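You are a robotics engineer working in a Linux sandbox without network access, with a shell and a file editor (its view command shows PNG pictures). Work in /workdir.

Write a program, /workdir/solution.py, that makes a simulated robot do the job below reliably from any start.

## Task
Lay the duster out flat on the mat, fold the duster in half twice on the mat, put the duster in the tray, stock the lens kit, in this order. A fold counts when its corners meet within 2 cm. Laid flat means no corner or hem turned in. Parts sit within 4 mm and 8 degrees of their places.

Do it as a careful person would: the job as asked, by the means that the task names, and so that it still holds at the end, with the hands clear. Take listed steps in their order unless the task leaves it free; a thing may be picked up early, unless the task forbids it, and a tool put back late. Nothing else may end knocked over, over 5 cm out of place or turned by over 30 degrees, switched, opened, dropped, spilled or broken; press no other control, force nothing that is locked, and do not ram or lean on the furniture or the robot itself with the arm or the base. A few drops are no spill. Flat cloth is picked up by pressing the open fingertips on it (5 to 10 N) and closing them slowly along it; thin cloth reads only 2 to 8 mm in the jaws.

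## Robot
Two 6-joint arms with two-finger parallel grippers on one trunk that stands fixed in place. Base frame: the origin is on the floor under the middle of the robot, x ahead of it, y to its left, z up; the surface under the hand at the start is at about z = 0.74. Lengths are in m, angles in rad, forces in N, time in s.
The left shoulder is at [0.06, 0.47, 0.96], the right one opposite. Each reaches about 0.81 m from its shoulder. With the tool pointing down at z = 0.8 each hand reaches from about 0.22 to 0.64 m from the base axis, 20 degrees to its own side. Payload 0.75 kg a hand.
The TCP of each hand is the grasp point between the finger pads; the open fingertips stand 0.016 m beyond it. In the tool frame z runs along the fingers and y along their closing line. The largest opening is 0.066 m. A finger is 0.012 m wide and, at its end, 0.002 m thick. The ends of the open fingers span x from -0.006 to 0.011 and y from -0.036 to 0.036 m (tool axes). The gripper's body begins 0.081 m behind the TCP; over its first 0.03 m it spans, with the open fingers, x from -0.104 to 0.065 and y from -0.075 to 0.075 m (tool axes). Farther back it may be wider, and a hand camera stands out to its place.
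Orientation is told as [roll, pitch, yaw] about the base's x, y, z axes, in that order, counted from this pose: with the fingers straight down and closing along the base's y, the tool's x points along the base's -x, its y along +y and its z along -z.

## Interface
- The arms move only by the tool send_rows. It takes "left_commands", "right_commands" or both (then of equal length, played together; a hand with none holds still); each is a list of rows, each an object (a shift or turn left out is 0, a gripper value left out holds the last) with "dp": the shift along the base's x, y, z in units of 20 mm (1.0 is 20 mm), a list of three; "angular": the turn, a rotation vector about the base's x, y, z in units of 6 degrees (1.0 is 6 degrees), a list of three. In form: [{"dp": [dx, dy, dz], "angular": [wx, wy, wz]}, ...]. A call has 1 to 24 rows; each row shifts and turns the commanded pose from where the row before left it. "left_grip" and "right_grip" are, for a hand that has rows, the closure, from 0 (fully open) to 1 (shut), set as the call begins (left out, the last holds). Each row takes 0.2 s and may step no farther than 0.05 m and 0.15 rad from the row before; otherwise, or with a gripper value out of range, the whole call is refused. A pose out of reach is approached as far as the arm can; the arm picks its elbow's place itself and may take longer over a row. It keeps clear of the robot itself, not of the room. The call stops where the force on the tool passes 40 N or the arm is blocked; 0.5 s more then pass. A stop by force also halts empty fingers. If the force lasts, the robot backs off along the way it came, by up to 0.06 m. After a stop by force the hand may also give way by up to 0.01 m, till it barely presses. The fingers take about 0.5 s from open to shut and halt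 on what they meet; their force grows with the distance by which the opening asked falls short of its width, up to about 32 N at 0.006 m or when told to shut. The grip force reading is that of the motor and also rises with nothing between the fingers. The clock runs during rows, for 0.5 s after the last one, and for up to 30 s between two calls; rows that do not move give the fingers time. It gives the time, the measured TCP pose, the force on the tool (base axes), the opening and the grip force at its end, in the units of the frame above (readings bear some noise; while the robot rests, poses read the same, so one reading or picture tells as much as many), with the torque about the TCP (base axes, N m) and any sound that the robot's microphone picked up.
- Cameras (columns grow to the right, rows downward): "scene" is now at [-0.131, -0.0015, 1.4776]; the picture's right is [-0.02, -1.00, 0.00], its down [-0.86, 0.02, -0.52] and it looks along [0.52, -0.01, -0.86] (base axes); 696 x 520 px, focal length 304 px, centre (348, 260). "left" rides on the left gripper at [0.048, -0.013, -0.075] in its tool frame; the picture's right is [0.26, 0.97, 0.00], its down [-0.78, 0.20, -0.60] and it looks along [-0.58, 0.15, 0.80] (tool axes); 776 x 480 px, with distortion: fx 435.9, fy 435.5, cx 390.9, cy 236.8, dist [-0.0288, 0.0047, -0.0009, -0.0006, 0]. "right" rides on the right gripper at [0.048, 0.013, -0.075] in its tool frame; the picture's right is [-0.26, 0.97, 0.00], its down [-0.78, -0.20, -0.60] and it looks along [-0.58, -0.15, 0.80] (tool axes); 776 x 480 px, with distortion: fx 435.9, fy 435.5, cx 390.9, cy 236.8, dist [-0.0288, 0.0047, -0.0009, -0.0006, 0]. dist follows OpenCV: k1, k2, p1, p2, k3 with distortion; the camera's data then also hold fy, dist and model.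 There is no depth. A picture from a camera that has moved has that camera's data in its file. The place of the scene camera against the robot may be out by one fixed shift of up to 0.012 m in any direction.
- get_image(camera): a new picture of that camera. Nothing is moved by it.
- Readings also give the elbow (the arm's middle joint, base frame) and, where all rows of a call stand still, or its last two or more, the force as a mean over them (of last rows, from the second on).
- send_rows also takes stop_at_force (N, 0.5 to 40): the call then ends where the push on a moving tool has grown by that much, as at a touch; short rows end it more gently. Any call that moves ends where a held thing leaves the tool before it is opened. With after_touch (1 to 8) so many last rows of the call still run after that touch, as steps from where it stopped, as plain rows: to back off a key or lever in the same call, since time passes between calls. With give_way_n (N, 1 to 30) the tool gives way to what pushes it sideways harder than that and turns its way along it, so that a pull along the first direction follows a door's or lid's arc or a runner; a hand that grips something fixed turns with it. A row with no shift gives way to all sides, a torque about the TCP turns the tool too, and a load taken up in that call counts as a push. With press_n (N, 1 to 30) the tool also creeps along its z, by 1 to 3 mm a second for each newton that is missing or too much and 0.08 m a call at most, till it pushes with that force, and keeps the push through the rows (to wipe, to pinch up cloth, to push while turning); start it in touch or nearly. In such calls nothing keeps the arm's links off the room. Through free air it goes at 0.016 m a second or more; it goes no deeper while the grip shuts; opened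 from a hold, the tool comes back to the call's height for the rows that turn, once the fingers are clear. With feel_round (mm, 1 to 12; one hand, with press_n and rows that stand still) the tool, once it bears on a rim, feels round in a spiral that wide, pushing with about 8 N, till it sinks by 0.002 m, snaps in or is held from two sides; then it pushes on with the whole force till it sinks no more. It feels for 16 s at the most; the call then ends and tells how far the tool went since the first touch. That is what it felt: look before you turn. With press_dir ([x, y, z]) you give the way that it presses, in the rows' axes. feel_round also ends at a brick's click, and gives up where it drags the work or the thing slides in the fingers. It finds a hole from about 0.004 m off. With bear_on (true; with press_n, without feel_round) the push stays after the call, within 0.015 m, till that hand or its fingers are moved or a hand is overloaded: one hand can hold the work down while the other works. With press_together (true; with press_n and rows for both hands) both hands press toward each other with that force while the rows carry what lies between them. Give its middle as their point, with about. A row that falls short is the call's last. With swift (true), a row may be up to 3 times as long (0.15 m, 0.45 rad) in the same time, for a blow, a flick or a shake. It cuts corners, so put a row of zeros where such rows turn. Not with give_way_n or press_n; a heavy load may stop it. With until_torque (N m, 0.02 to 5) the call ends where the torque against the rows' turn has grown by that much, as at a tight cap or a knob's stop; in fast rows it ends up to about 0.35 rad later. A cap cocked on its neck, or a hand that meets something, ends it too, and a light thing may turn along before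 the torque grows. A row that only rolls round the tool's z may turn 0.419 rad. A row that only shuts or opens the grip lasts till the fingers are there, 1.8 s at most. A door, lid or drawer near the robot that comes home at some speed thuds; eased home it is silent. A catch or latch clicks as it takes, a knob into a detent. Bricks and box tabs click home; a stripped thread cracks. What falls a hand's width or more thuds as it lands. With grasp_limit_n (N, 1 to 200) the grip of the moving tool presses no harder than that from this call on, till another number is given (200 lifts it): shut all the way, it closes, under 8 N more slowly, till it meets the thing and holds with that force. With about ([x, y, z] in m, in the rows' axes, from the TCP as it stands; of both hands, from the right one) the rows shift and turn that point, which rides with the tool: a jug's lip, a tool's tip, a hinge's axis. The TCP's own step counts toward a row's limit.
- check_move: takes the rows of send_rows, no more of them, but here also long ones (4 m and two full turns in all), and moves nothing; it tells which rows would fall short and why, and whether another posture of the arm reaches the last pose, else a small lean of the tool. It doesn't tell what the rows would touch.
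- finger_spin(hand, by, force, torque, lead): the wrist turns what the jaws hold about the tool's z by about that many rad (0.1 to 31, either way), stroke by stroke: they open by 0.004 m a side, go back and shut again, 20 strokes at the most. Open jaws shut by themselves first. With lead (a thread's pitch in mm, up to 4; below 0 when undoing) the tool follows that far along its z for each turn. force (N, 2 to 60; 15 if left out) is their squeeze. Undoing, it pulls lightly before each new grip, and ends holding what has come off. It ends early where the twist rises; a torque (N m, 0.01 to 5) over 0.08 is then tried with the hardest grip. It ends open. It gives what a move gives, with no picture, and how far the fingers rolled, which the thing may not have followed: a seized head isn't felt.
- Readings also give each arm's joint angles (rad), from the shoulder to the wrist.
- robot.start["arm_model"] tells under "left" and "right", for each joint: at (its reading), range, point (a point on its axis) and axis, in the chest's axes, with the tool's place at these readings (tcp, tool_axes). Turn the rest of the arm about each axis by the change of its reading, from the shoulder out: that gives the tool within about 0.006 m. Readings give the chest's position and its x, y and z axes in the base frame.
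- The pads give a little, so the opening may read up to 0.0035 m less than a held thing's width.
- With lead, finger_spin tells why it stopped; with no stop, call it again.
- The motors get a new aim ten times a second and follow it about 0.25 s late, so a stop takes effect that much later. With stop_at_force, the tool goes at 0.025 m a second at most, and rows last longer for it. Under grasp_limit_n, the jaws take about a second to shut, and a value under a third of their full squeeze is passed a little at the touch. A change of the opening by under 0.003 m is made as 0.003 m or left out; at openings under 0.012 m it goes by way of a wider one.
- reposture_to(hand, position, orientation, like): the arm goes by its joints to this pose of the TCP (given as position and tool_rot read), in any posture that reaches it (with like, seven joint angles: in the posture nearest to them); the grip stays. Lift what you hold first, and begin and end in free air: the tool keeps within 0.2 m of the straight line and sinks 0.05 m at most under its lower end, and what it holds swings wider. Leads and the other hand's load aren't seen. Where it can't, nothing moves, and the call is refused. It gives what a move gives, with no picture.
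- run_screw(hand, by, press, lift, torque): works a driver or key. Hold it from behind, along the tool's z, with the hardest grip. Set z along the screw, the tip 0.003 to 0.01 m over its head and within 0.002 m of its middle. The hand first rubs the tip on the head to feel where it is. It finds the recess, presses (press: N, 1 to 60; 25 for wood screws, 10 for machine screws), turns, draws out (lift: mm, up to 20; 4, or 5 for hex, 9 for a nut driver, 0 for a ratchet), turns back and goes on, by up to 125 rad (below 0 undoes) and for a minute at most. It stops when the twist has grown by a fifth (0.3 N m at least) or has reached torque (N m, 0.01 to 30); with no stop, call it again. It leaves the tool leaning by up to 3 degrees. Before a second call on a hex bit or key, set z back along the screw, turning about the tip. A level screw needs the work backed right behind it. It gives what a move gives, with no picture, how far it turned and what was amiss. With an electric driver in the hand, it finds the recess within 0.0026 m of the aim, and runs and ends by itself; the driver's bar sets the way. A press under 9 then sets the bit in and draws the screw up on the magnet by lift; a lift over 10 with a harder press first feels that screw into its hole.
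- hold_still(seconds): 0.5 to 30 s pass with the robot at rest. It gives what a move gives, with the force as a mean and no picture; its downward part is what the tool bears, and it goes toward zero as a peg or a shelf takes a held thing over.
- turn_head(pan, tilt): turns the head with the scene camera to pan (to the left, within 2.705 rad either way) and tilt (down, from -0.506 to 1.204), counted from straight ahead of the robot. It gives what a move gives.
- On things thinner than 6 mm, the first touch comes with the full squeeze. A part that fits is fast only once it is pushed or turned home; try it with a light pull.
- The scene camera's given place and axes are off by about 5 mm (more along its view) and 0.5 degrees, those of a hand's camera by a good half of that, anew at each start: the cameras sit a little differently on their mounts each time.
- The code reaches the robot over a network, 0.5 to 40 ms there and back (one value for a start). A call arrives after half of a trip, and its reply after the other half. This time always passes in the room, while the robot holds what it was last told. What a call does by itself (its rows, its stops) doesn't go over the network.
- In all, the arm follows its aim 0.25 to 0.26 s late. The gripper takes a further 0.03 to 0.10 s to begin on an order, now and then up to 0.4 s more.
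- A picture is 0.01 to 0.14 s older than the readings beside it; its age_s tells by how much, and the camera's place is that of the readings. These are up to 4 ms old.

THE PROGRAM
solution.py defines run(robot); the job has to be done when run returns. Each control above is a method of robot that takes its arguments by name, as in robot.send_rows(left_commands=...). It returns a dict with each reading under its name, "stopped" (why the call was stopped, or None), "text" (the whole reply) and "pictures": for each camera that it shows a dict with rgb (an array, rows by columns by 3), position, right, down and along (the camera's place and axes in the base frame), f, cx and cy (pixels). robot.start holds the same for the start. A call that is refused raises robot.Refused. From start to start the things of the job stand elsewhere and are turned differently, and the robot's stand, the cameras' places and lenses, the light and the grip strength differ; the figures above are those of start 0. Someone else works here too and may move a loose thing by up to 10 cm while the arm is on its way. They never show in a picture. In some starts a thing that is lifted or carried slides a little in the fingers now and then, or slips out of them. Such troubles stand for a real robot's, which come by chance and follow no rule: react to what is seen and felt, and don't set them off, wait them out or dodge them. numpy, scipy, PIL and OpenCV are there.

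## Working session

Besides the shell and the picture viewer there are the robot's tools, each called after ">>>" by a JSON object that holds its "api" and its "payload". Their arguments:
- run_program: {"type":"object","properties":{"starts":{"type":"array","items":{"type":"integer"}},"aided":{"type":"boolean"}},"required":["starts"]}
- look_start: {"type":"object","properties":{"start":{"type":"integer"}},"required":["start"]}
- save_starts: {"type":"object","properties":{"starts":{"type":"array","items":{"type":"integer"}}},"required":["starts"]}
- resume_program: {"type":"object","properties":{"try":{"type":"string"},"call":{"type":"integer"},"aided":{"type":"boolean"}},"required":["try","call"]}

Start 0 reads:
time: 0.0
left_position: [0.286, 0.0443, 1.0573]
left_tool_rot: [0.019, 0.01, -0.003]
left_contact_force: [-0.3, -0.2, 0.2]
left_wrist_torque: [0.0, 0.02, -0.01]
left_width: 0.066
left_grip_force: 0.0
left_joint angles: [1.082, 0.483, 0.0, 0.888, 0.0, 1.791, 1.079]
left_elbow: [0.1501, 0.3001, 1.1982]
right_position: [0.4217, -0.3135, 1.0161]
right_tool_rot: [-0.005, 0.019, 0.002]
right_contact_force: [-0.5, 0.3, -0.4]
right_wrist_torque: [-0.01, -0.01, 0.02]
right_width: 0.066
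right_grip_force: 0.1
right_joint angles: [0.407, 0.138, 0.0, 1.543, 0.002, 1.48, 0.403]
right_elbow: [0.1522, -0.4301, 1.2491]
chest position: [-0.0, 0.0, 0.9601]
chest axes: [[1.0, 0.0, 0.0], [0.0, 1.0, 0.0], [0.0, 0.0, 1.0]]
head pan, tilt: [-0.019, 1.028]
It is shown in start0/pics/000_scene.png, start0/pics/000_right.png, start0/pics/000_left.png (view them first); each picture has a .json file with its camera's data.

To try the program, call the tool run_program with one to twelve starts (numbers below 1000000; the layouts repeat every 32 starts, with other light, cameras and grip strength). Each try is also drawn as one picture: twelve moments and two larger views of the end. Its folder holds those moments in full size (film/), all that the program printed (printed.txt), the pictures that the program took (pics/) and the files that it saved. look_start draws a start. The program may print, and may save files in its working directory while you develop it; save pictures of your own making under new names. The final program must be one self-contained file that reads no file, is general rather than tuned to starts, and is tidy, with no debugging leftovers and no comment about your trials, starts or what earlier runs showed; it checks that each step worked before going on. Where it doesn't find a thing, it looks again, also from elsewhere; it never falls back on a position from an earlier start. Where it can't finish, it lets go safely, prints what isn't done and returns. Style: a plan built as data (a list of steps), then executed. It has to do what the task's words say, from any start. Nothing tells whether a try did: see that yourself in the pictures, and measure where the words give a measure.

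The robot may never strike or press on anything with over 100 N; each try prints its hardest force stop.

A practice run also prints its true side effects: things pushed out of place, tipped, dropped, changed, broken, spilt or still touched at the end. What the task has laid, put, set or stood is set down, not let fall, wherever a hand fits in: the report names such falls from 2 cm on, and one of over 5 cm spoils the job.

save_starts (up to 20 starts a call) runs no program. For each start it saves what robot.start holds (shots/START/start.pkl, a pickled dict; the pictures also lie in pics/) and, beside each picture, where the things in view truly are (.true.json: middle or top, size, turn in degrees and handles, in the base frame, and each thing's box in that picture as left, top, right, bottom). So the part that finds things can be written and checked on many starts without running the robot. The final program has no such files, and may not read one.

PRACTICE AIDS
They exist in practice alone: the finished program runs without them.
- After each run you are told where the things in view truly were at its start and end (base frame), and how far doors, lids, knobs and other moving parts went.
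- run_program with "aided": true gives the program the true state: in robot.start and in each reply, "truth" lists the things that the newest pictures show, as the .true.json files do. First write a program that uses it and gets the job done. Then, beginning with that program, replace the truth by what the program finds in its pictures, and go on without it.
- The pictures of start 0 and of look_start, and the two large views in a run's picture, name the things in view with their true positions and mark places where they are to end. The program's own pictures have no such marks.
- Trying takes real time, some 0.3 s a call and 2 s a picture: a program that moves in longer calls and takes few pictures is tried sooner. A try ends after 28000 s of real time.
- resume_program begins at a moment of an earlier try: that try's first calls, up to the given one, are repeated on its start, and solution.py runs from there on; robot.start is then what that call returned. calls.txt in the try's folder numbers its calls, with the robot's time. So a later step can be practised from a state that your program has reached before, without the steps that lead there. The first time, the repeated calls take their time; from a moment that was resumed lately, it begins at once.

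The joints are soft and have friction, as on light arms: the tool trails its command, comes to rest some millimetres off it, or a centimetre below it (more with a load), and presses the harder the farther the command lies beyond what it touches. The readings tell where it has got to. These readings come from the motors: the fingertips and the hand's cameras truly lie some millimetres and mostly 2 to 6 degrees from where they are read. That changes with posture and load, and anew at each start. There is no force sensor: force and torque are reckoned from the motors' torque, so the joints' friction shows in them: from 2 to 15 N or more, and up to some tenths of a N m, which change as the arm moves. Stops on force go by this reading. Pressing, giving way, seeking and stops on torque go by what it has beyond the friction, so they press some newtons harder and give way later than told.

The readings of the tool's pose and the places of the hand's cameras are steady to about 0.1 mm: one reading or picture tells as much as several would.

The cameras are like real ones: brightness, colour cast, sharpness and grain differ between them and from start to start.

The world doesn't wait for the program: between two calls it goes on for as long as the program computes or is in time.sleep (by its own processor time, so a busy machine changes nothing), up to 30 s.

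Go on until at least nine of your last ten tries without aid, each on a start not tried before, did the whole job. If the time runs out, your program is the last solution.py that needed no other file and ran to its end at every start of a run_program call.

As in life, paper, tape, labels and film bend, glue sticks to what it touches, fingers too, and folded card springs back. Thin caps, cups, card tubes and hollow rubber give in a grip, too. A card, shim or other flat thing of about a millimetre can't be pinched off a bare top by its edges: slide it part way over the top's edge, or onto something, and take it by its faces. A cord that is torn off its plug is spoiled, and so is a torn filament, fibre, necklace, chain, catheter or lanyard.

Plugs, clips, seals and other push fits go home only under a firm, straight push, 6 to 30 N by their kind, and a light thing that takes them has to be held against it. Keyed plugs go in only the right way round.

```bash
cd /workdir; ls -laR . | head -50; cat start0/pics/*.json; nproc; free -g; python3 -c "import cv2, scipy, numpy, sys; print(cv2.__version__, scipy.__version__, numpy.__version__, sys.version)"
```

```text
.:
total 16
drwxr-xr-x  4 agent agent 4096 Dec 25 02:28 .
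drwxr-xr-x 22 root  root  4096 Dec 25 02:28 ..
drwxr-xr-x  2 agent agent 4096 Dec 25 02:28 pics
drwxr-xr-x  3 agent agent 4096 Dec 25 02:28 start0

./pics:
total 8
drwxr-xr-x 2 agent agent 4096 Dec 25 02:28 .
drwxr-xr-x 4 agent agent 4096 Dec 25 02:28 ..

./start0:
total 12
drwxr-xr-x 3 agent agent 4096 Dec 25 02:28 .
drwxr-xr-x 4 agent agent 4096 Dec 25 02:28 ..
drwxr-xr-x 2 agent agent 4096 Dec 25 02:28 pics

./start0/pics:
total 1540
drwxr-xr-x 2 agent agent   4096 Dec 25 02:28 .
drwxr-xr-x 3 agent agent   4096 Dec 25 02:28 ..
-rw-r--r-- 1 agent agent    276 Jan  1  1970 000_left.json
-rw-r--r-- 1 agent agent 462689 Jan  1  1970 000_left.png
-rw-r--r-- 1 agent agent    279 Jan  1  1970 000_right.json
-rw-r--r-- 1 agent agent 538030 Jan  1  1970 000_right.png
-rw-r--r-- 1 agent agent    199 Jan  1  1970 000_scene.json
-rw-r--r-- 1 agent agent 551384 Jan  1  1970 000_scene.png
{"position": [0.2391, 0.031, 1.1318], "right": [-0.251, 0.9677, 0.0211], "down": [0.7829, 0.1901, 0.5924], "along": [0.5693, 0.1652, -0.8054], "f": 435.9, "cx": 390.9, "cy": 236.8, "fy": 435.5, "dist": [-0.0288, 0.0047, -0.0009, -0.0006, 0], "model": "radial", "age_s": 0.015}{"position": [0.3744, -0.301, 1.0927], "right": [0.2547, 0.967, -0.0109], "down": [0.7872, -0.2007, 0.5831], "along": [0.5617, -0.1571, -0.8123], "f": 435.9, "cx": 390.9, "cy": 236.8, "fy": 435.5, "dist": [-0.0288, 0.0047, -0.0009, -0.0006, 0], "model": "radial", "age_s": 0.028}{"position": [-0.131, -0.0015, 1.4776], "right": [-0.0189, -0.9998, 0.0], "down": [-0.8561, 0.0162, -0.5165], "along": [0.5164, -0.0098, -0.8563], "f": 304.1, "cx": 348.0, "cy": 260.0, "age_s": 0.04}2
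               total        used        free      shared  buff/cache   available
Mem:               3           0           3           0           0           3
Swap:              0           0           0
4.12.0 1.16.1 2.3.5 3.13.15 (main, Aug  5 2026, 12:25:43) [GCC 15.3.0]
```

View /workdir/start0/pics/000_scene.png

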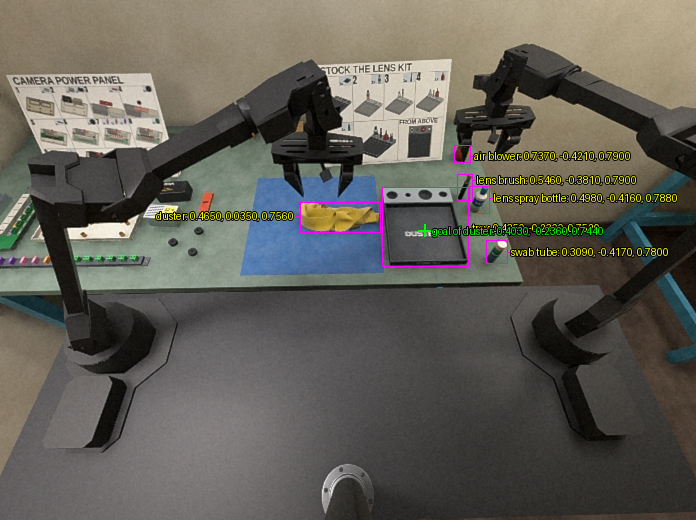

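View /workdir/start0/pics/000_right.png

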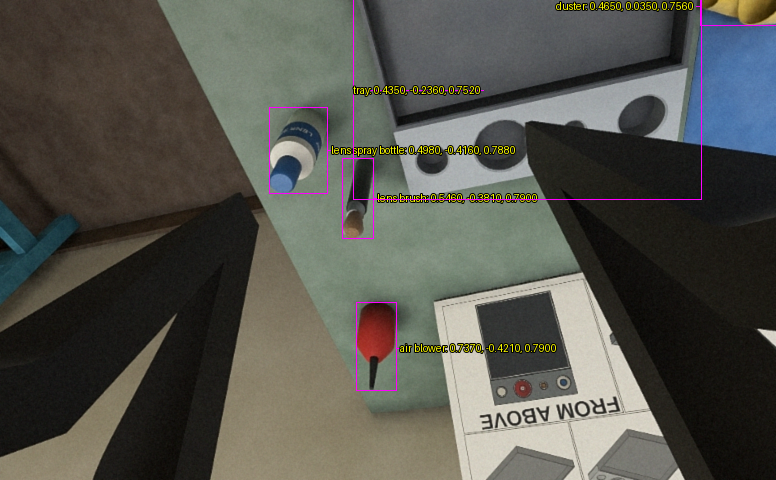

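View /workdir/start0/pics/000_left.png

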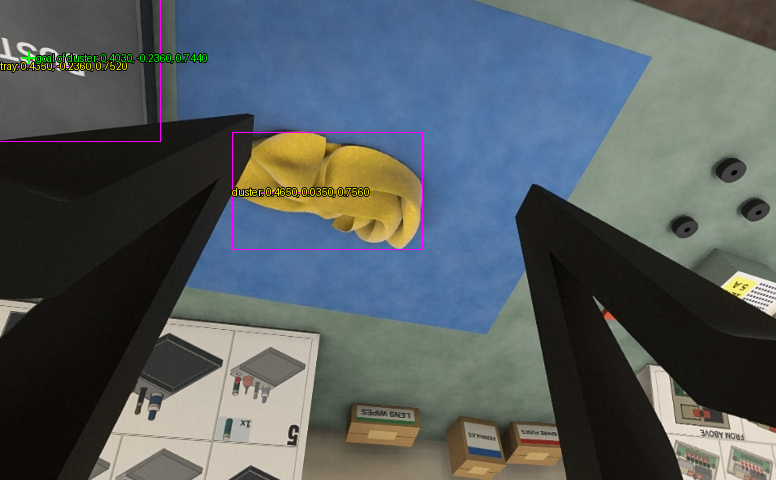

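>>> {"api": "save_starts", "payload": {"starts": [0,1,2,3,4,5,6,7,8,9,10,11,12,13,14,15]}}

```text
shots/0: start.pkl, pics/000_scene.true.json, pics/000_right.true.json, pics/000_left.true.json
shots/1: start.pkl, pics/000_scene.true.json, pics/000_right.true.json, pics/000_left.true.json
shots/2: start.pkl, pics/000_scene.true.json, pics/000_right.true.json, pics/000_left.true.json
shots/3: start.pkl, pics/000_scene.true.json, pics/000_right.true.json, pics/000_left.true.json
shots/4: start.pkl, pics/000_scene.true.json, pics/000_right.true.json, pics/000_left.true.json
shots/5: start.pkl, pics/000_scene.true.json, pics/000_right.true.json, pics/000_left.true.json
shots/6: start.pkl, pics/000_scene.true.json, pics/000_right.true.json, pics/000_left.true.json
shots/7: start.pkl, pics/000_scene.true.json, pics/000_right.true.json, pics/000_left.true.json
shots/8: start.pkl, pics/000_scene.true.json, pics/000_right.true.json, pics/000_left.true.json
shots/9: start.pkl, pics/000_scene.true.json, pics/000_right.true.json, pics/000_left.true.json
shots/10: start.pkl, pics/000_scene.true.json, pics/000_right.true.json, pics/000_left.true.json
shots/11: start.pkl, pics/000_scene.true.json, pics/000_right.true.json, pics/000_left.true.json
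shots/12: start.pkl, pics/000_scene.true.json, pics/000_right.true.json, pics/000_left.true.json
shots/13: start.pkl, pics/000_scene.true.json, pics/000_right.true.json, pics/000_left.true.json
shots/14: start.pkl, pics/000_scene.true.json, pics/000_right.true.json, pics/000_left.true.json
shots/15: start.pkl, pics/000_scene.true.json, pics/000_right.true.json, pics/000_left.true.json
```

>>> {"api": "look_start", "payload": {"start": 1}}

```text
time: 0.0
left_position: [0.3449, 0.0753, 1.0211]
left_tool_rot: [0.018, 0.014, -0.004]
left_contact_force: [-0.3, -0.3, 0.4]
left_wrist_torque: [-0.04, 0.0, 0.01]
left_width: 0.066
left_grip_force: 0.1
left_joint angles: [0.944, 0.483, 0.0, 1.011, 0.002, 1.67, 0.941]
left_elbow: [0.1728, 0.3139, 1.198]
right_position: [0.4167, -0.2808, 1.0343]
right_tool_rot: [-0.011, 0.017, 0.002]
right_contact_force: [0.5, 0.3, -0.2]
right_wrist_torque: [0.01, -0.01, 0.03]
right_width: 0.066
right_grip_force: 0.0
right_joint angles: [0.489, 0.166, 0.0, 1.445, 0.0, 1.552, 0.485]
right_elbow: [0.1561, -0.4189, 1.2461]
chest position: [0.0001, -0.0003, 0.96]
chest axes: [[1.0, 0.0, 0.0], [0.0, 1.0, 0.0], [0.0, 0.0, 1.0]]
head pan, tilt: [0.187, 0.791]
pictures: runs/002_start1/pics/000_scene.png, runs/002_start1/pics/000_right.png, runs/002_start1/pics/000_left.png
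```

>>> {"api": "save_starts", "payload": {"starts": [16,17,18,19,20,21,22,23,24,25,26,27,28,29,30,31]}}

```text
shots/16: start.pkl, pics/000_scene.true.json, pics/000_right.true.json, pics/000_left.true.json
shots/17: start.pkl, pics/000_scene.true.json, pics/000_right.true.json, pics/000_left.true.json
shots/18: start.pkl, pics/000_scene.true.json, pics/000_right.true.json, pics/000_left.true.json
shots/19: start.pkl, pics/000_scene.true.json, pics/000_right.true.json, pics/000_left.true.json
shots/20: start.pkl, pics/000_scene.true.json, pics/000_right.true.json, pics/000_left.true.json
shots/21: start.pkl, pics/000_scene.true.json, pics/000_right.true.json, pics/000_left.true.json
shots/22: start.pkl, pics/000_scene.true.json, pics/000_right.true.json, pics/000_left.true.json
shots/23: start.pkl, pics/000_scene.true.json, pics/000_right.true.json, pics/000_left.true.json
shots/24: start.pkl, pics/000_scene.true.json, pics/000_right.true.json, pics/000_left.true.json
shots/25: start.pkl, pics/000_scene.true.json, pics/000_right.true.json, pics/000_left.true.json
shots/26: start.pkl, pics/000_scene.true.json, pics/000_right.true.json, pics/000_left.true.json
shots/27: start.pkl, pics/000_scene.true.json, pics/000_right.true.json, pics/000_left.true.json
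shots/28: start.pkl, pics/000_scene.true.json, pics/000_right.true.json, pics/000_left.true.json
shots/29: start.pkl, pics/000_scene.true.json, pics/000_right.true.json, pics/000_left.true.json
shots/30: start.pkl, pics/000_scene.true.json, pics/000_right.true.json, pics/000_left.true.json
shots/31: start.pkl, pics/000_scene.true.json, pics/000_right.true.json, pics/000_left.true.json
```

```bash
cd /workdir; cat shots/0/pics/000_scene.true.json; echo; python3 -c "
import pickle
s=pickle.load(open('shots/0/start.pkl','rb'))
for k,v in s.items():
    if k=='pictures':
        for c,p in v.items(): print(c,{a:(b if a!='rgb' else b.shape) for a,b in p.items()})
    else: print(k,':',v)
"
```

```text
{"time_s": 0.0, "things": [{"name": "duster", "centre": [0.465, 0.035, 0.756], "corners": [[0.449, -0.105, 0.743], [0.477, -0.115, 0.741], [0.514, 0.131, 0.749], [0.442, 0.126, 0.747]], "top_z": 0.803, "own_corners": [[0.46, 0.122, 0.741], [0.512, 0.048, 0.754], [0.449, -0.105, 0.743], [0.418, 0.025, 0.745]], "lies_open": 0.19, "box": [300, 202, 380, 232]}, {"name": "mat", "top": [0.463, 0.089, 0.741], "size": [0.4, 0.38], "yaw": -90.0}, {"name": "tray", "top": [0.403, -0.236, 0.744], "size": [0.206, 0.206], "yaw": -90.0}, {"name": "lens spray bottle", "centre": [0.498, -0.416, 0.788], "size": [0.032, 0.032, 0.096], "yaw": -163.0, "tilt": 0, "foot_top_z": [0.74, 0.836], "box": [469, 186, 489, 213]}, {"name": "lens brush", "centre": [0.546, -0.381, 0.79], "size": [0.016, 0.016, 0.101], "yaw": -57.0, "tilt": 0, "foot_top_z": [0.74, 0.841], "box": [457, 174, 472, 200]}, {"name": "air blower", "centre": [0.737, -0.421, 0.79], "size": [0.042, 0.042, 0.1], "yaw": 53.0, "tilt": 0, "foot_top_z": [0.74, 0.84], "box": [454, 145, 470, 162]}, {"name": "swab tube", "centre": [0.309, -0.417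, 0.78], "size": [0.024, 0.024, 0.081], "yaw": 154.0, "tilt": 0, "foot_top_z": [0.74, 0.821], "box": [486, 240, 507, 263]}, {"name": "tray", "centre": [0.435, -0.236, 0.752], "size": [0.216, 0.28, 0.024], "yaw": -90.0, "tilt": 0, "foot_top_z": [0.74, 0.764], "box": [382, 187, 468, 266]}]}
stopped : None
text : time: 0.0
left_position: [0.286, 0.0443, 1.0573]
left_tool_rot: [0.019, 0.01, -0.003]
left_contact_force: [-0.3, -0.2, 0.2]
left_wrist_torque: [0.0, 0.02, -0.01]
left_width: 0.066
left_grip_force: 0.0
left_joint angles: [1.082, 0.483, 0.0, 0.888, 0.0, 1.791, 1.079]
left_elbow: [0.1501, 0.3001, 1.1982]
right_position: [0.4217, -0.3135, 1.0161]
right_tool_rot: [-0.005, 0.019, 0.002]
right_contact_force: [-0.5, 0.3, -0.4]
right_wrist_torque: [-0.01, -0.01, 0.02]
right_width: 0.066
right_grip_force: 0.1
right_joint angles: [0.407, 0.138, 0.0, 1.543, 0.002, 1.48, 0.403]
right_elbow: [0.1522, -0.4301, 1.2491]
chest position: [-0.0, 0.0, 0.9601]
chest axes: [[1.0, 0.0, 0.0], [0.0, 1.0, 0.0], [0.0, 0.0, 1.0]]
head pan, tilt: [-0.019, 1.028]
time : 0.0
left_position : [0.286, 0.0443, 1.0573]
left_tool_rot : [0.019, 0.01, -0.003]
left_contact_force : [-0.3, -0.2, 0.2]
left_wrist_torque : [0.0, 0.02, -0.01]
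left_width : 0.066
left_grip_force : 0.0
left_joint angles : [1.082, 0.483, 0.0, 0.888, 0.0, 1.791, 1.079]
left_elbow : [0.1501, 0.3001, 1.1982]
right_position : [0.4217, -0.3135, 1.0161]
right_tool_rot : [-0.005, 0.019, 0.002]
right_contact_force : [-0.5, 0.3, -0.4]
right_wrist_torque : [-0.01, -0.01, 0.02]
right_width : 0.066
right_grip_force : 0.1
right_joint angles : [0.407, 0.138, 0.0, 1.543, 0.002, 1.48, 0.403]
right_elbow : [0.1522, -0.4301, 1.2491]
chest position : [-0.0, 0.0, 0.9601]
chest axes : [[1.0, 0.0, 0.0], [0.0, 1.0, 0.0], [0.0, 0.0, 1.0]]
head pan, tilt : [-0.019, 1.028]
scene {'position': array([-0.131 , -0.0015,  1.4776]), 'right': array([-0.0189, -0.9998,  0.    ]), 'down': array([-0.8561,  0.0162, -0.5165]), 'along': array([ 0.5164, -0.0098, -0.8563]), 'f': 304.1, 'cx': 348.0, 'cy': 260.0, 'age_s': 0.04, 'rgb': (520, 696, 3)}
right {'position': array([ 0.3744, -0.301 ,  1.0927]), 'right': array([ 0.2547,  0.967 , -0.0109]), 'down': array([ 0.7872, -0.2007,  0.5831]), 'along': array([ 0.5617, -0.1571, -0.8123]), 'f': 435.9, 'cx': 390.9, 'cy': 236.8, 'fy': 435.5, 'dist': array([-0.0288,  0.0047, -0.0009, -0.0006,  0.    ]), 'model': 'radial', 'age_s': 0.028, 'rgb': (480, 776, 3)}
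left {'position': array([0.2391, 0.031 , 1.1318]), 'right': array([-0.251 ,  0.9677,  0.0211]), 'down': array([0.7829, 0.1901, 0.5924]), 'along': array([ 0.5693,  0.1652, -0.8054]), 'f': 435.9, 'cx': 390.9, 'cy': 236.8, 'fy': 435.5, 'dist': array([-0.0288,  0.0047, -0.0009, -0.0006,  0.    ]), 'model': 'radial', 'age_s': 0.015, 'rgb': (480, 776, 3)}
arm_model : {'left': {'at': [1.0828, 0.48346, 0.0, 0.88907, 0.0007, 1.79158, 1.07809], 'range': [[-3.05433, 3.05433], [-1.81514, 1.22173], [0.0, 0.0], [0.03491, 3.10669], [-3.05433, 3.05433], [-1.8326, 2.19911], [-3.05433, 3.05433]], 'point': [[0.06, 0.47, -0.048], [0.06, 0.47, 0.0], [0.06, 0.47, 0.0], [0.1501, 0.3002, 0.2379], [0.242, 0.1271, 0.2773], [0.288, 0.0405, 0.297], [0.2868, 0.0425, 0.1923]], 'axis': [[0.0, 0.0, -1.0], [0.8833, 0.4688, 0.0], [0.0, 0.0, 0.0], [0.8833, 0.4688, 0.0], [-0.4596, 0.866, -0.197], [0.8834, 0.4687, -0.0007], [0.0111, -0.0195, 0.9997]], 'slides': [False, False, False, False, False, False, False], 'tcp': [0.2858, 0.0443, 0.0973], 'tool_axes': [[-0.9999, 0.004, 0.0104], [0.0042, 0.9998, 0.0194], [-0.0103, 0.0195, -0.9998]]}, 'right': {'at': [0.40736, 0.13736, 0.0, 1.54374, 0.00227, 1.48091, 0.40387], 'range': [[-3.05433, 3.05433], [-1.81514, 1.22173], [0.0, 0.0], [0.03491, 3.10669], [-3.05433, 3.05433], [-1.8326, 2.19911], [-3.05433, 3.05433]], 'point': [[0.06, -0.47, -0.0481], [0.06, -0.47, 0.0], [0.06, -0.47, 0.0], [0.1519, -0.4304, 0.289], [0.3344, -0.3516, 0.267], [0.4257, -0.3122, 0.256], [0.4236, -0.3128, 0.1513]], 'axis': [[0.0, 0.0, 1.0], [-0.3962, 0.9182, 0.0], [0.0, 0.0, 0.0], [-0.3962, 0.9182, 0.0], [0.9126, 0.3938, -0.11], [-0.396, 0.9183, 0.0022], [-0.0195, -0.006, -0.9998]], 'slides': [False, False, False, False, False, False, False], 'tcp': [0.4218, -0.3134, 0.0563], 'tool_axes':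 [[-0.9998, -0.0024, 0.0187], [-0.0026, 1.0, -0.006], [-0.0187, -0.006, -0.9998]]}}
```

View /workdir/runs/002_start1/pics/000_scene.png

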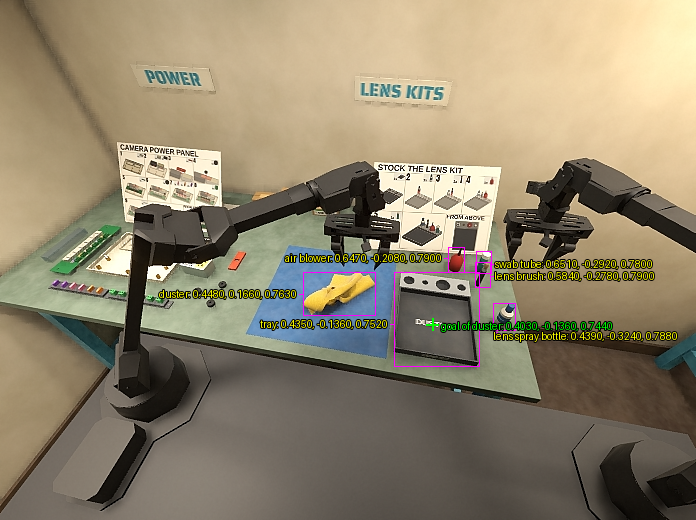

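```bash
cd /workdir; python3 -c "
import json,pickle,numpy as np
for i in range(32):
    T={}
    for c in ['scene','left','right']:
        for t in json.load(open(f'shots/{i}/pics/000_{c}.true.json'))['things']:
            T[t['name']+('_top' if 'top' in t else '')]=t
    s=pickle.load(open(f'shots/{i}/start.pkl','rb'))
    print(i,'mat',T['mat_top']['top'],T['mat_top']['size'],T['mat_top']['yaw'],'tray',T['tray']['centre'],T['tray']['size'],T['tray']['yaw'],'open',T['duster']['lies_open'],T['duster']['centre'],T['duster']['top_z'])
    print('    ',{k:(v['centre'][:2],v['size'][0],v['size'][2],v['tilt']) for k,v in T.items() if k not in('mat_top','tray','tray_top','duster')})
"
python3 -c "
from PIL import Image
for k in range(2):
    W=Image.new('RGB',(4*480,4*360))
    for i in range(16):
        im=Image.open(f'/workdir/shots/{i+16*k}/pics/000_scene.png').resize((480,360),Image.LANCZOS)
        W.paste(im,((i%4)*480,(i//4)*360))
    W.save(f'/workdir/pics/m{k}.png')
"
```

```text
0 mat [0.463, 0.089, 0.741] [0.4, 0.38] -90.0 tray [0.435, -0.236, 0.752] [0.216, 0.28, 0.024] -90.0 open 0.19 [0.465, 0.035, 0.756] 0.803
     {'lens spray bottle': ([0.498, -0.416], 0.032, 0.096, 0), 'lens brush': ([0.546, -0.381], 0.016, 0.101, 0), 'air blower': ([0.737, -0.421], 0.042, 0.1, 0), 'swab tube': ([0.309, -0.417], 0.024, 0.081, 0)}
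1 mat [0.463, 0.189, 0.741] [0.4, 0.38] -90.0 tray [0.435, -0.136, 0.752] [0.216, 0.28, 0.024] -90.0 open 0.2 [0.448, 0.166, 0.763] 0.802
     {'lens spray bottle': ([0.439, -0.324], 0.032, 0.096, 0), 'lens brush': ([0.584, -0.278], 0.016, 0.101, 0), 'air blower': ([0.647, -0.208], 0.042, 0.1, 0), 'swab tube': ([0.651, -0.292], 0.024, 0.081, 0)}
2 mat [0.513, 0.089, 0.741] [0.4, 0.38] -90.0 tray [0.485, -0.236, 0.752] [0.216, 0.28, 0.024] -90.0 open 0.22 [0.551, 0.108, 0.761] 0.795
     {'lens spray bottle': ([0.444, -0.391], 0.032, 0.096, 0), 'lens brush': ([0.662, -0.441], 0.016, 0.101, 0), 'air blower': ([0.713, -0.398], 0.042, 0.1, 0), 'swab tube': ([0.37, -0.423], 0.024, 0.081, 0)}
3 mat [0.463, 0.089, 0.741] [0.4, 0.38] -90.0 tray [0.435, -0.236, 0.752] [0.216, 0.28, 0.024] -90.0 open 0.2 [0.411, 0.043, 0.76] 0.798
     {'lens spray bottle': ([0.622, -0.447], 0.032, 0.096, 0), 'lens brush': ([0.629, -0.357], 0.016, 0.101, 0), 'air blower': ([0.317, -0.422], 0.042, 0.1, 0), 'swab tube': ([0.501, -0.386], 0.024, 0.081, 0)}
4 mat [0.463, 0.189, 0.741] [0.4, 0.38] -90.0 tray [0.435, -0.136, 0.752] [0.216, 0.28, 0.024] -90.0 open 0.21 [0.477, 0.146, 0.76] 0.799
     {'lens spray bottle': ([0.651, -0.227], 0.032, 0.096, 0), 'lens brush': ([0.651, -0.314], 0.016, 0.101, 0), 'air blower': ([0.402, -0.309], 0.042, 0.1, 0), 'swab tube': ([0.541, -0.339], 0.024, 0.081, 0)}
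5 mat [0.463, 0.189, 0.741] [0.4, 0.38] -90.0 tray [0.435, -0.136, 0.752] [0.216, 0.28, 0.024] -90.0 open 0.18 [0.408, 0.177, 0.761] 0.794
     {'lens spray bottle': ([0.314, -0.331], 0.032, 0.096, 0), 'lens brush': ([0.646, -0.291], 0.016, 0.101, 0), 'air blower': ([0.58, -0.361], 0.042, 0.1, 0), 'swab tube': ([0.619, -0.131], 0.024, 0.081, 0)}Traceback (most recent call last):
  File "<string>", line 9, in <module>
    print(i,'mat',T['mat_top']['top'],T['mat_top']['size'],T['mat_top']['yaw'],'tray',T['tray']['centre'],T['tray']['size'],T['tray']['yaw'],'open',T['duster']['lies_open'],T['duster']['centre'],T['duster']['top_z'])
                  ~^^^^^^^^^^^
KeyError: 'mat_top'
```

View /workdir/pics/m0.png

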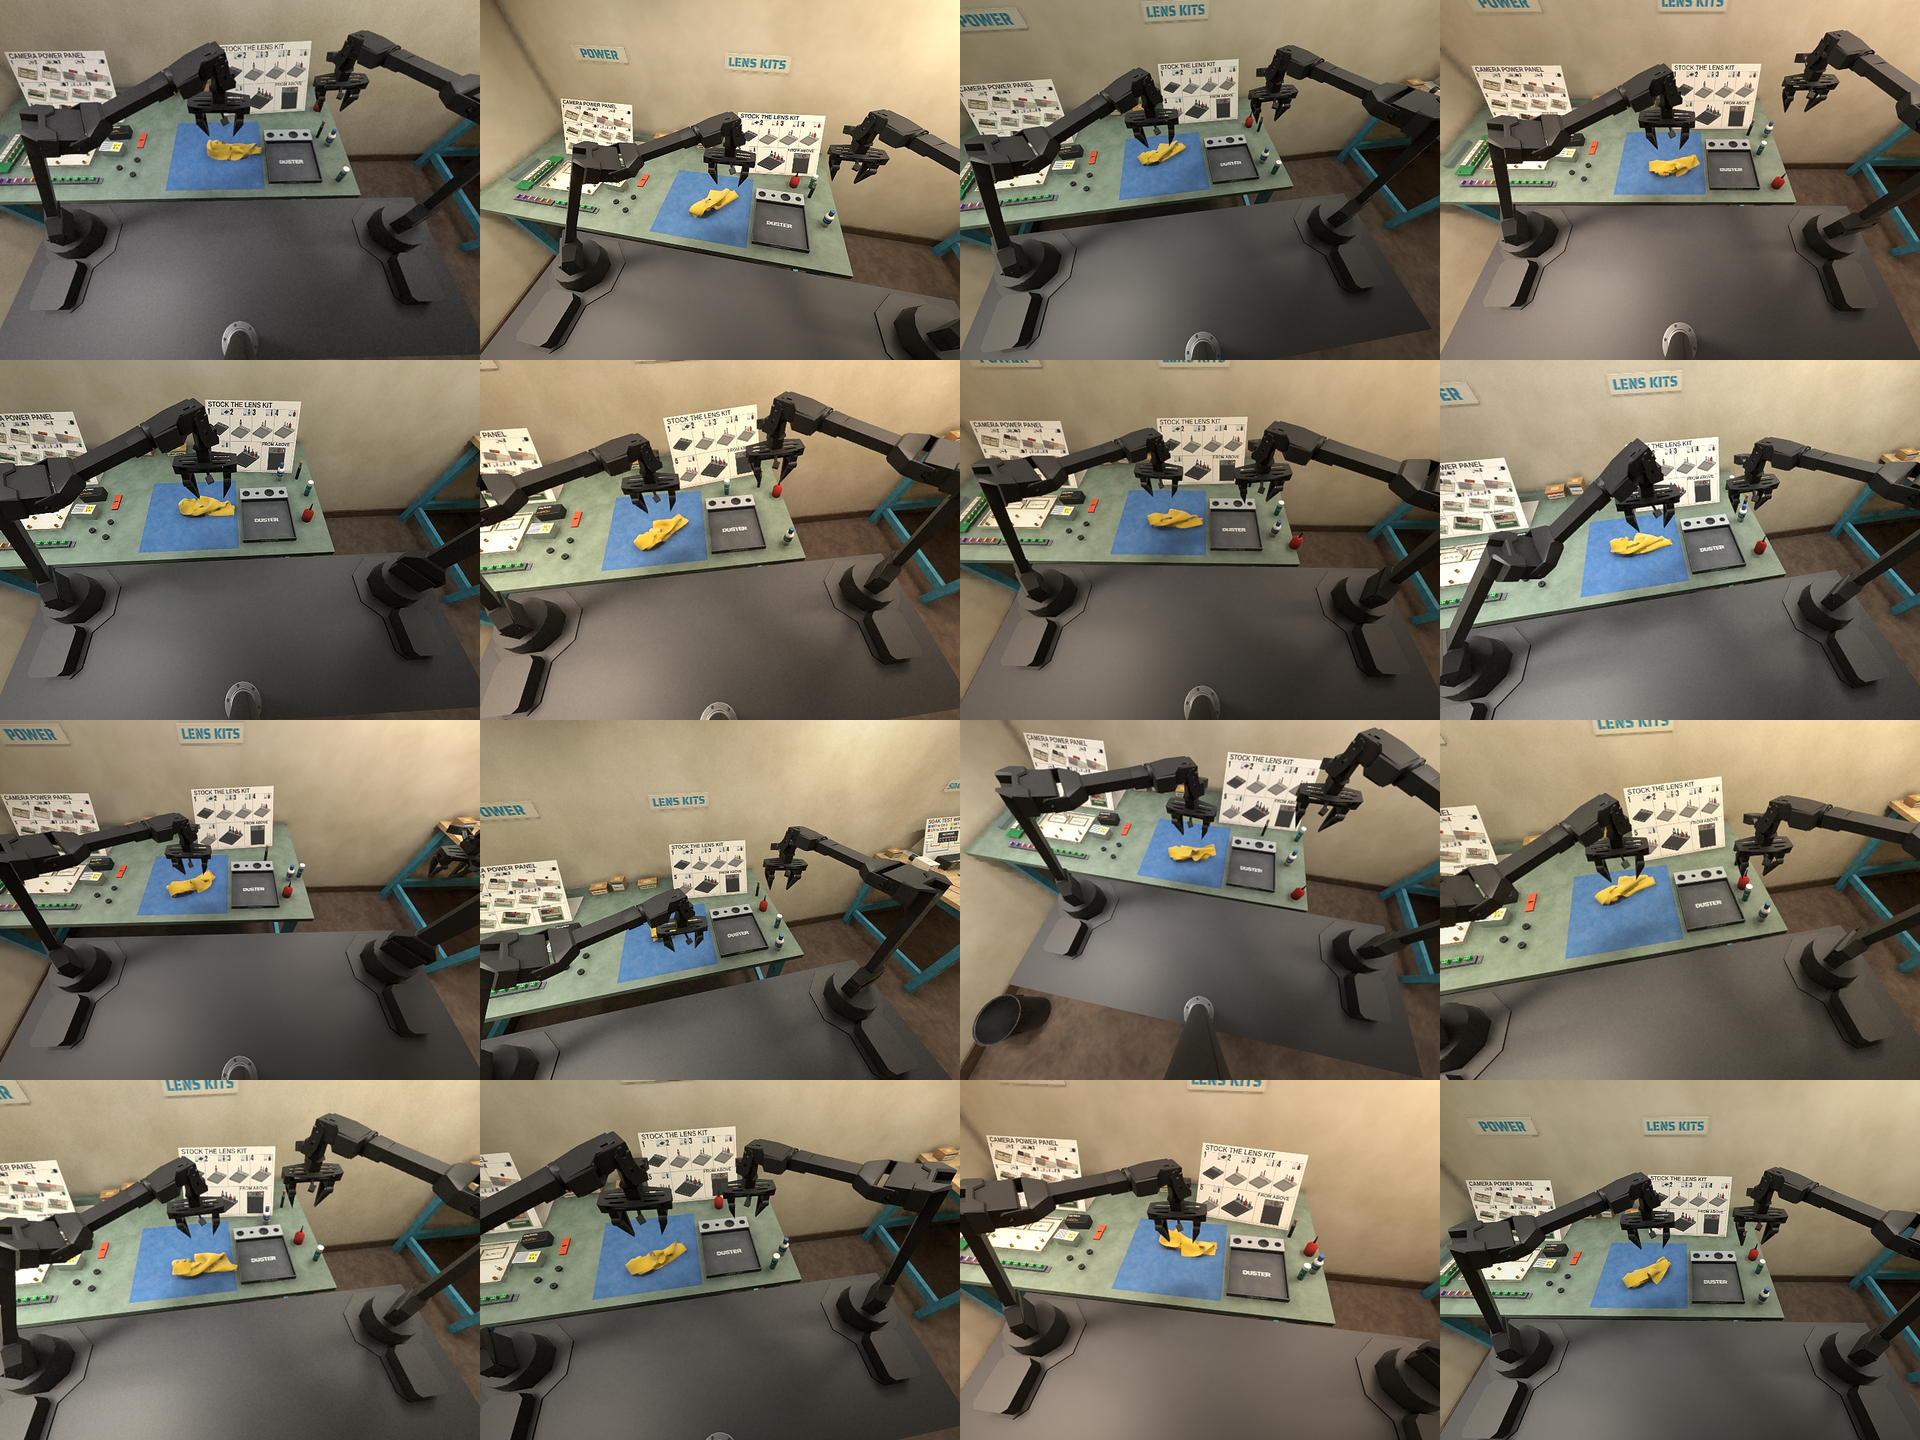

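```bash
cd /workdir; python3 -c "
import json,pickle,numpy as np
for i in range(32):
    T={}
    for c in ['scene','left','right']:
        for t in json.load(open(f'shots/{i}/pics/000_{c}.true.json'))['things']:
            T[t['name']+('_top' if 'top' in t else '')]=t
    s=pickle.load(open(f'shots/{i}/start.pkl','rb'))
    m=T.get('mat_top',{}); d=T.get('duster',{})
    print(i,'mat',m.get('top'),m.get('size'),m.get('yaw'),'tray',T['tray']['centre'],T['tray']['size'][:2],T['tray']['yaw'],'open',d.get('lies_open'),d.get('top_z'), {k.split()[-1]:(v['centre'][:2]) for k,v in T.items() if k not in('mat_top','tray','tray_top','duster')})
    print('   ',d.get('own_corners'), 'sh',s['arm_model']['left']['point'][1],s['chest position'], round(s['pictures']['scene']['f']))
"

```

```text
0 mat [0.463, 0.089, 0.741] [0.4, 0.38] -90.0 tray [0.435, -0.236, 0.752] [0.216, 0.28] -90.0 open 0.19 0.803 {'bottle': [0.498, -0.416], 'brush': [0.546, -0.381], 'blower': [0.737, -0.421], 'tube': [0.309, -0.417]}
    [[0.46, 0.122, 0.741], [0.512, 0.048, 0.754], [0.449, -0.105, 0.743], [0.418, 0.025, 0.745]] sh [0.06, 0.47, 0.0] [-0.0, 0.0, 0.9601] 304
1 mat [0.463, 0.189, 0.741] [0.4, 0.38] -90.0 tray [0.435, -0.136, 0.752] [0.216, 0.28] -90.0 open 0.2 0.802 {'bottle': [0.439, -0.324], 'brush': [0.584, -0.278], 'blower': [0.647, -0.208], 'tube': [0.651, -0.292]}
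    [[0.369, 0.222, 0.741], [0.459, 0.182, 0.742], [0.532, 0.06, 0.741], [0.54, 0.192, 0.742]] sh [0.06, 0.47, 0.0] [0.0001, -0.0003, 0.96] 299
2 mat [0.513, 0.089, 0.741] [0.4, 0.38] -90.0 tray [0.485, -0.236, 0.752] [0.216, 0.28] -90.0 open 0.22 0.795 {'bottle': [0.444, -0.391], 'brush': [0.662, -0.441], 'blower': [0.713, -0.398], 'tube': [0.37, -0.423]}
    [[0.515, 0.182, 0.741], [0.577, 0.123, 0.75], [0.607, -0.019, 0.741], [0.642, 0.106, 0.741]] sh [0.06, 0.47, 0.0] [0.0002, 0.0001, 0.9601] 280
3 mat [0.463, 0.089, 0.741] [0.4, 0.38] -90.0 tray [0.435, -0.236, 0.752] [0.216, 0.28] -90.0 open 0.2 0.798 {'bottle': [0.622, -0.447], 'brush': [0.629, -0.357], 'blower': [0.317, -0.422], 'tube': [0.501, -0.386]}
    [[0.383, 0.104, 0.741], [0.418, 0.064, 0.759], [0.461, -0.078, 0.742], [0.361, 0.016, 0.746]] sh [0.06, 0.47, 0.0] [0.0001, -0.0001, 0.96] 278
4 mat [0.463, 0.189, 0.741] [0.4, 0.38] -90.0 tray [0.435, -0.136, 0.752] [0.216, 0.28] -90.0 open 0.21 0.799 {'bottle': [0.651, -0.227], 'brush': [0.651, -0.314], 'blower': [0.402, -0.309], 'tube': [0.541, -0.339]}
    [[0.47, 0.228, 0.741], [0.515, 0.163, 0.741], [0.456, 0.003, 0.743], [0.536, 0.152, 0.742]] sh [0.06, 0.47, 0.0] [0.0001, 0.0, 0.9601] 301
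5 mat [0.463, 0.189, 0.741] [0.4, 0.38] -90.0 tray [0.435, -0.136, 0.752] [0.216, 0.28] -90.0 open 0.18 0.794 {'bottle': [0.314, -0.331], 'brush': [0.646, -0.291], 'blower': [0.58, -0.361], 'tube': [0.619, -0.131]}
    [[0.355, 0.236, 0.741], [0.423, 0.199, 0.752], [0.508, 0.087, 0.741], [0.47, 0.186, 0.748]] sh [0.06, 0.47, 0.0] [0.0001, -0.0002, 0.96] 315
6 mat None None None tray [0.435, -0.136, 0.752] [0.216, 0.28] -90.0 open 0.2 0.801 {'bottle': [0.379, -0.305], 'brush': [0.687, -0.238], 'blower': [0.324, -0.383], 'tube': [0.498, -0.342], 'leaflet': [0.794, 0.01], 'nut': [0.348, 0.534]}
    [[0.418, 0.224, 0.741], [0.467, 0.159, 0.741], [0.434, 0.009, 0.742], [0.503, 0.154, 0.741]] sh [0.06, 0.47, 0.0] [0.0, -0.0, 0.9601] 296
7 mat [0.463, 0.089, 0.741] [0.4, 0.38] -90.0 tray [0.435, -0.236, 0.752] [0.216, 0.28] -90.0 open 0.22 0.806 {'bottle': [0.543, -0.41], 'brush': [0.602, -0.443], 'blower': [0.358, -0.425], 'tube': [0.774, -0.432]}
    [[0.455, 0.174, 0.741], [0.499, 0.097, 0.741], [0.455, -0.075, 0.742], [0.546, 0.074, 0.741]] sh [0.06, 0.47, 0.0] [0.0, -0.0002, 0.9599] 316
8 mat [0.513, 0.239, 0.741] [0.4, 0.38] -90.0 tray [0.485, -0.086, 0.752] [0.216, 0.28] -90.0 open 0.19 0.802 {'bottle': [0.515, -0.265], 'brush': [0.654, -0.163], 'blower': [0.416, -0.238], 'tube': [0.534, -0.32]}
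    [[0.415, 0.292, 0.741], [0.484, 0.229, 0.746], [0.571, 0.125, 0.741], [0.444, 0.181, 0.741]] sh [0.06, 0.47, 0.0] [-0.0001, 0.0001, 0.9599] 278
9 mat [0.513, 0.089, 0.741] [0.4, 0.38] -90.0 tray [0.485, -0.236, 0.752] [0.216, 0.28] -90.0 open 0.17 0.817 {'bottle': [0.34, -0.385], 'brush': [0.706, -0.423], 'blower': [0.59, -0.414], 'tube': [0.459, -0.435]}
    [[0.495, 0.157, 0.741], [0.557, 0.097, 0.753], [0.559, -0.057, 0.742], [0.603, 0.064, 0.741]] sh [0.06, 0.47, 0.0] [-0.0, 0.0, 0.96] 288
10 mat [0.463, 0.189, 0.741] [0.4, 0.38] -90.0 tray [0.435, -0.136, 0.752] [0.216, 0.28] -90.0 open 0.18 0.802 {'bottle': [0.467, -0.305], 'brush': [0.634, -0.18], 'blower': [0.297, -0.337], 'tube': [0.631, -0.354]}
    [[0.398, 0.24, 0.741], [0.451, 0.183, 0.741], [0.498, 0.054, 0.741], [0.386, 0.134, 0.763]] sh [0.06, 0.47, 0.0] [-0.0001, -0.0, 0.9599] 265
11 mat [0.463, 0.089, 0.741] [0.4, 0.38] -90.0 tray [0.435, -0.236, 0.752] [0.216, 0.28] -90.0 open 0.2 0.797 {'bottle': [0.301, -0.41], 'brush': [0.595, -0.415], 'blower': [0.465, -0.397], 'tube': [0.399, -0.384]}
    [[0.481, 0.16, 0.741], [0.543, 0.102, 0.741], [0.556, -0.044, 0.741], [0.606, 0.088, 0.741]] sh [0.06, 0.47, 0.0] [-0.0003, -0.0, 0.96] 346
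12 mat [0.463, 0.139, 0.741] [0.4, 0.38] -90.0 tray [0.435, -0.186, 0.752] [0.216, 0.28] -90.0 open 0.22 0.81 {'bottle': [0.618, -0.238], 'brush': [0.716, -0.339], 'blower': [0.48, -0.356], 'tube': [0.376, -0.4]}
    [[0.373, 0.175, 0.741], [0.422, 0.103, 0.742], [0.36, -0.069, 0.741], [0.452, 0.092, 0.741]] sh [0.06, 0.47, 0.0] [0.0001, 0.0, 0.9601] 314
13 mat [0.463, 0.189, 0.741] [0.4, 0.38] -90.0 tray [0.435, -0.136, 0.752] [0.216, 0.28] -90.0 open 0.18 0.798 {'bottle': [0.365, -0.346], 'brush': [0.664, -0.28], 'blower': [0.678, -0.135], 'tube': [0.306, -0.293]}
    [[0.36, 0.245, 0.741], [0.426, 0.196, 0.742], [0.459, 0.042, 0.741], [0.376, 0.138, 0.764]] sh [0.06, 0.47, 0.0] [0.0001, 0.0002, 0.9599] 319
14 mat [0.463, 0.189, 0.741] [0.4, 0.38] -90.0 tray [0.435, -0.136, 0.752] [0.216, 0.28] -90.0 open 0.2 0.804 {'bottle': [0.441, -0.347], 'brush': [0.614, -0.277], 'blower': [0.531, -0.345], 'tube': [0.404, -0.297]}
    [[0.508, 0.244, 0.741], [0.549, 0.175, 0.741], [0.508, 0.023, 0.741], [0.456, 0.162, 0.742]] sh [0.06, 0.47, 0.0] [0.0, -0.0001, 0.96] 340
15 mat [0.463, 0.189, 0.741] [0.4, 0.38] -90.0 tray [0.435, -0.136, 0.752] [0.216, 0.28] -90.0 open 0.21 0.796 {'bottle': [0.308, -0.312], 'brush': [0.642, -0.296], 'blower': [0.549, -0.329], 'tube': [0.461, -0.336]}
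    [[0.383, 0.233, 0.741], [0.453, 0.201, 0.742], [0.537, 0.097, 0.741], [0.388, 0.126, 0.743]] sh [0.06, 0.47, 0.0] [-0.0, 0.0001, 0.96] 295
16 mat [0.463, 0.089, 0.741] [0.4, 0.38] -90.0 tray [0.435, -0.236, 0.752] [0.216, 0.28] -90.0 open 0.2 0.792 {'bottle': [0.389, -0.39], 'brush': [0.6, -0.418], 'blower': [0.483, -0.431], 'tube': [0.645, -0.372]}
    [[0.406, 0.169, 0.741], [0.479, 0.109, 0.742], [0.548, 0.006, 0.741], [0.521, 0.143, 0.743]] sh [0.06, 0.47, 0.0] [0.0, 0.0, 0.9601] 342Traceback (most recent call last):
  File "<string>", line 10, in <module>
    print(i,'mat',m.get('top'),m.get('size'),m.get('yaw'),'tray',T['tray']['centre'],T['tray']['size'][:2],T['tray']['yaw'],'open',d.get('lies_open'),d.get('top_z'), {k.split()[-1]:(v['centre'][:2]) for k,v in T.items() if k not in('mat_top','tray','tray_top','duster')})
                                                                 ~^^^^^^^^
KeyError: 'tray'
```

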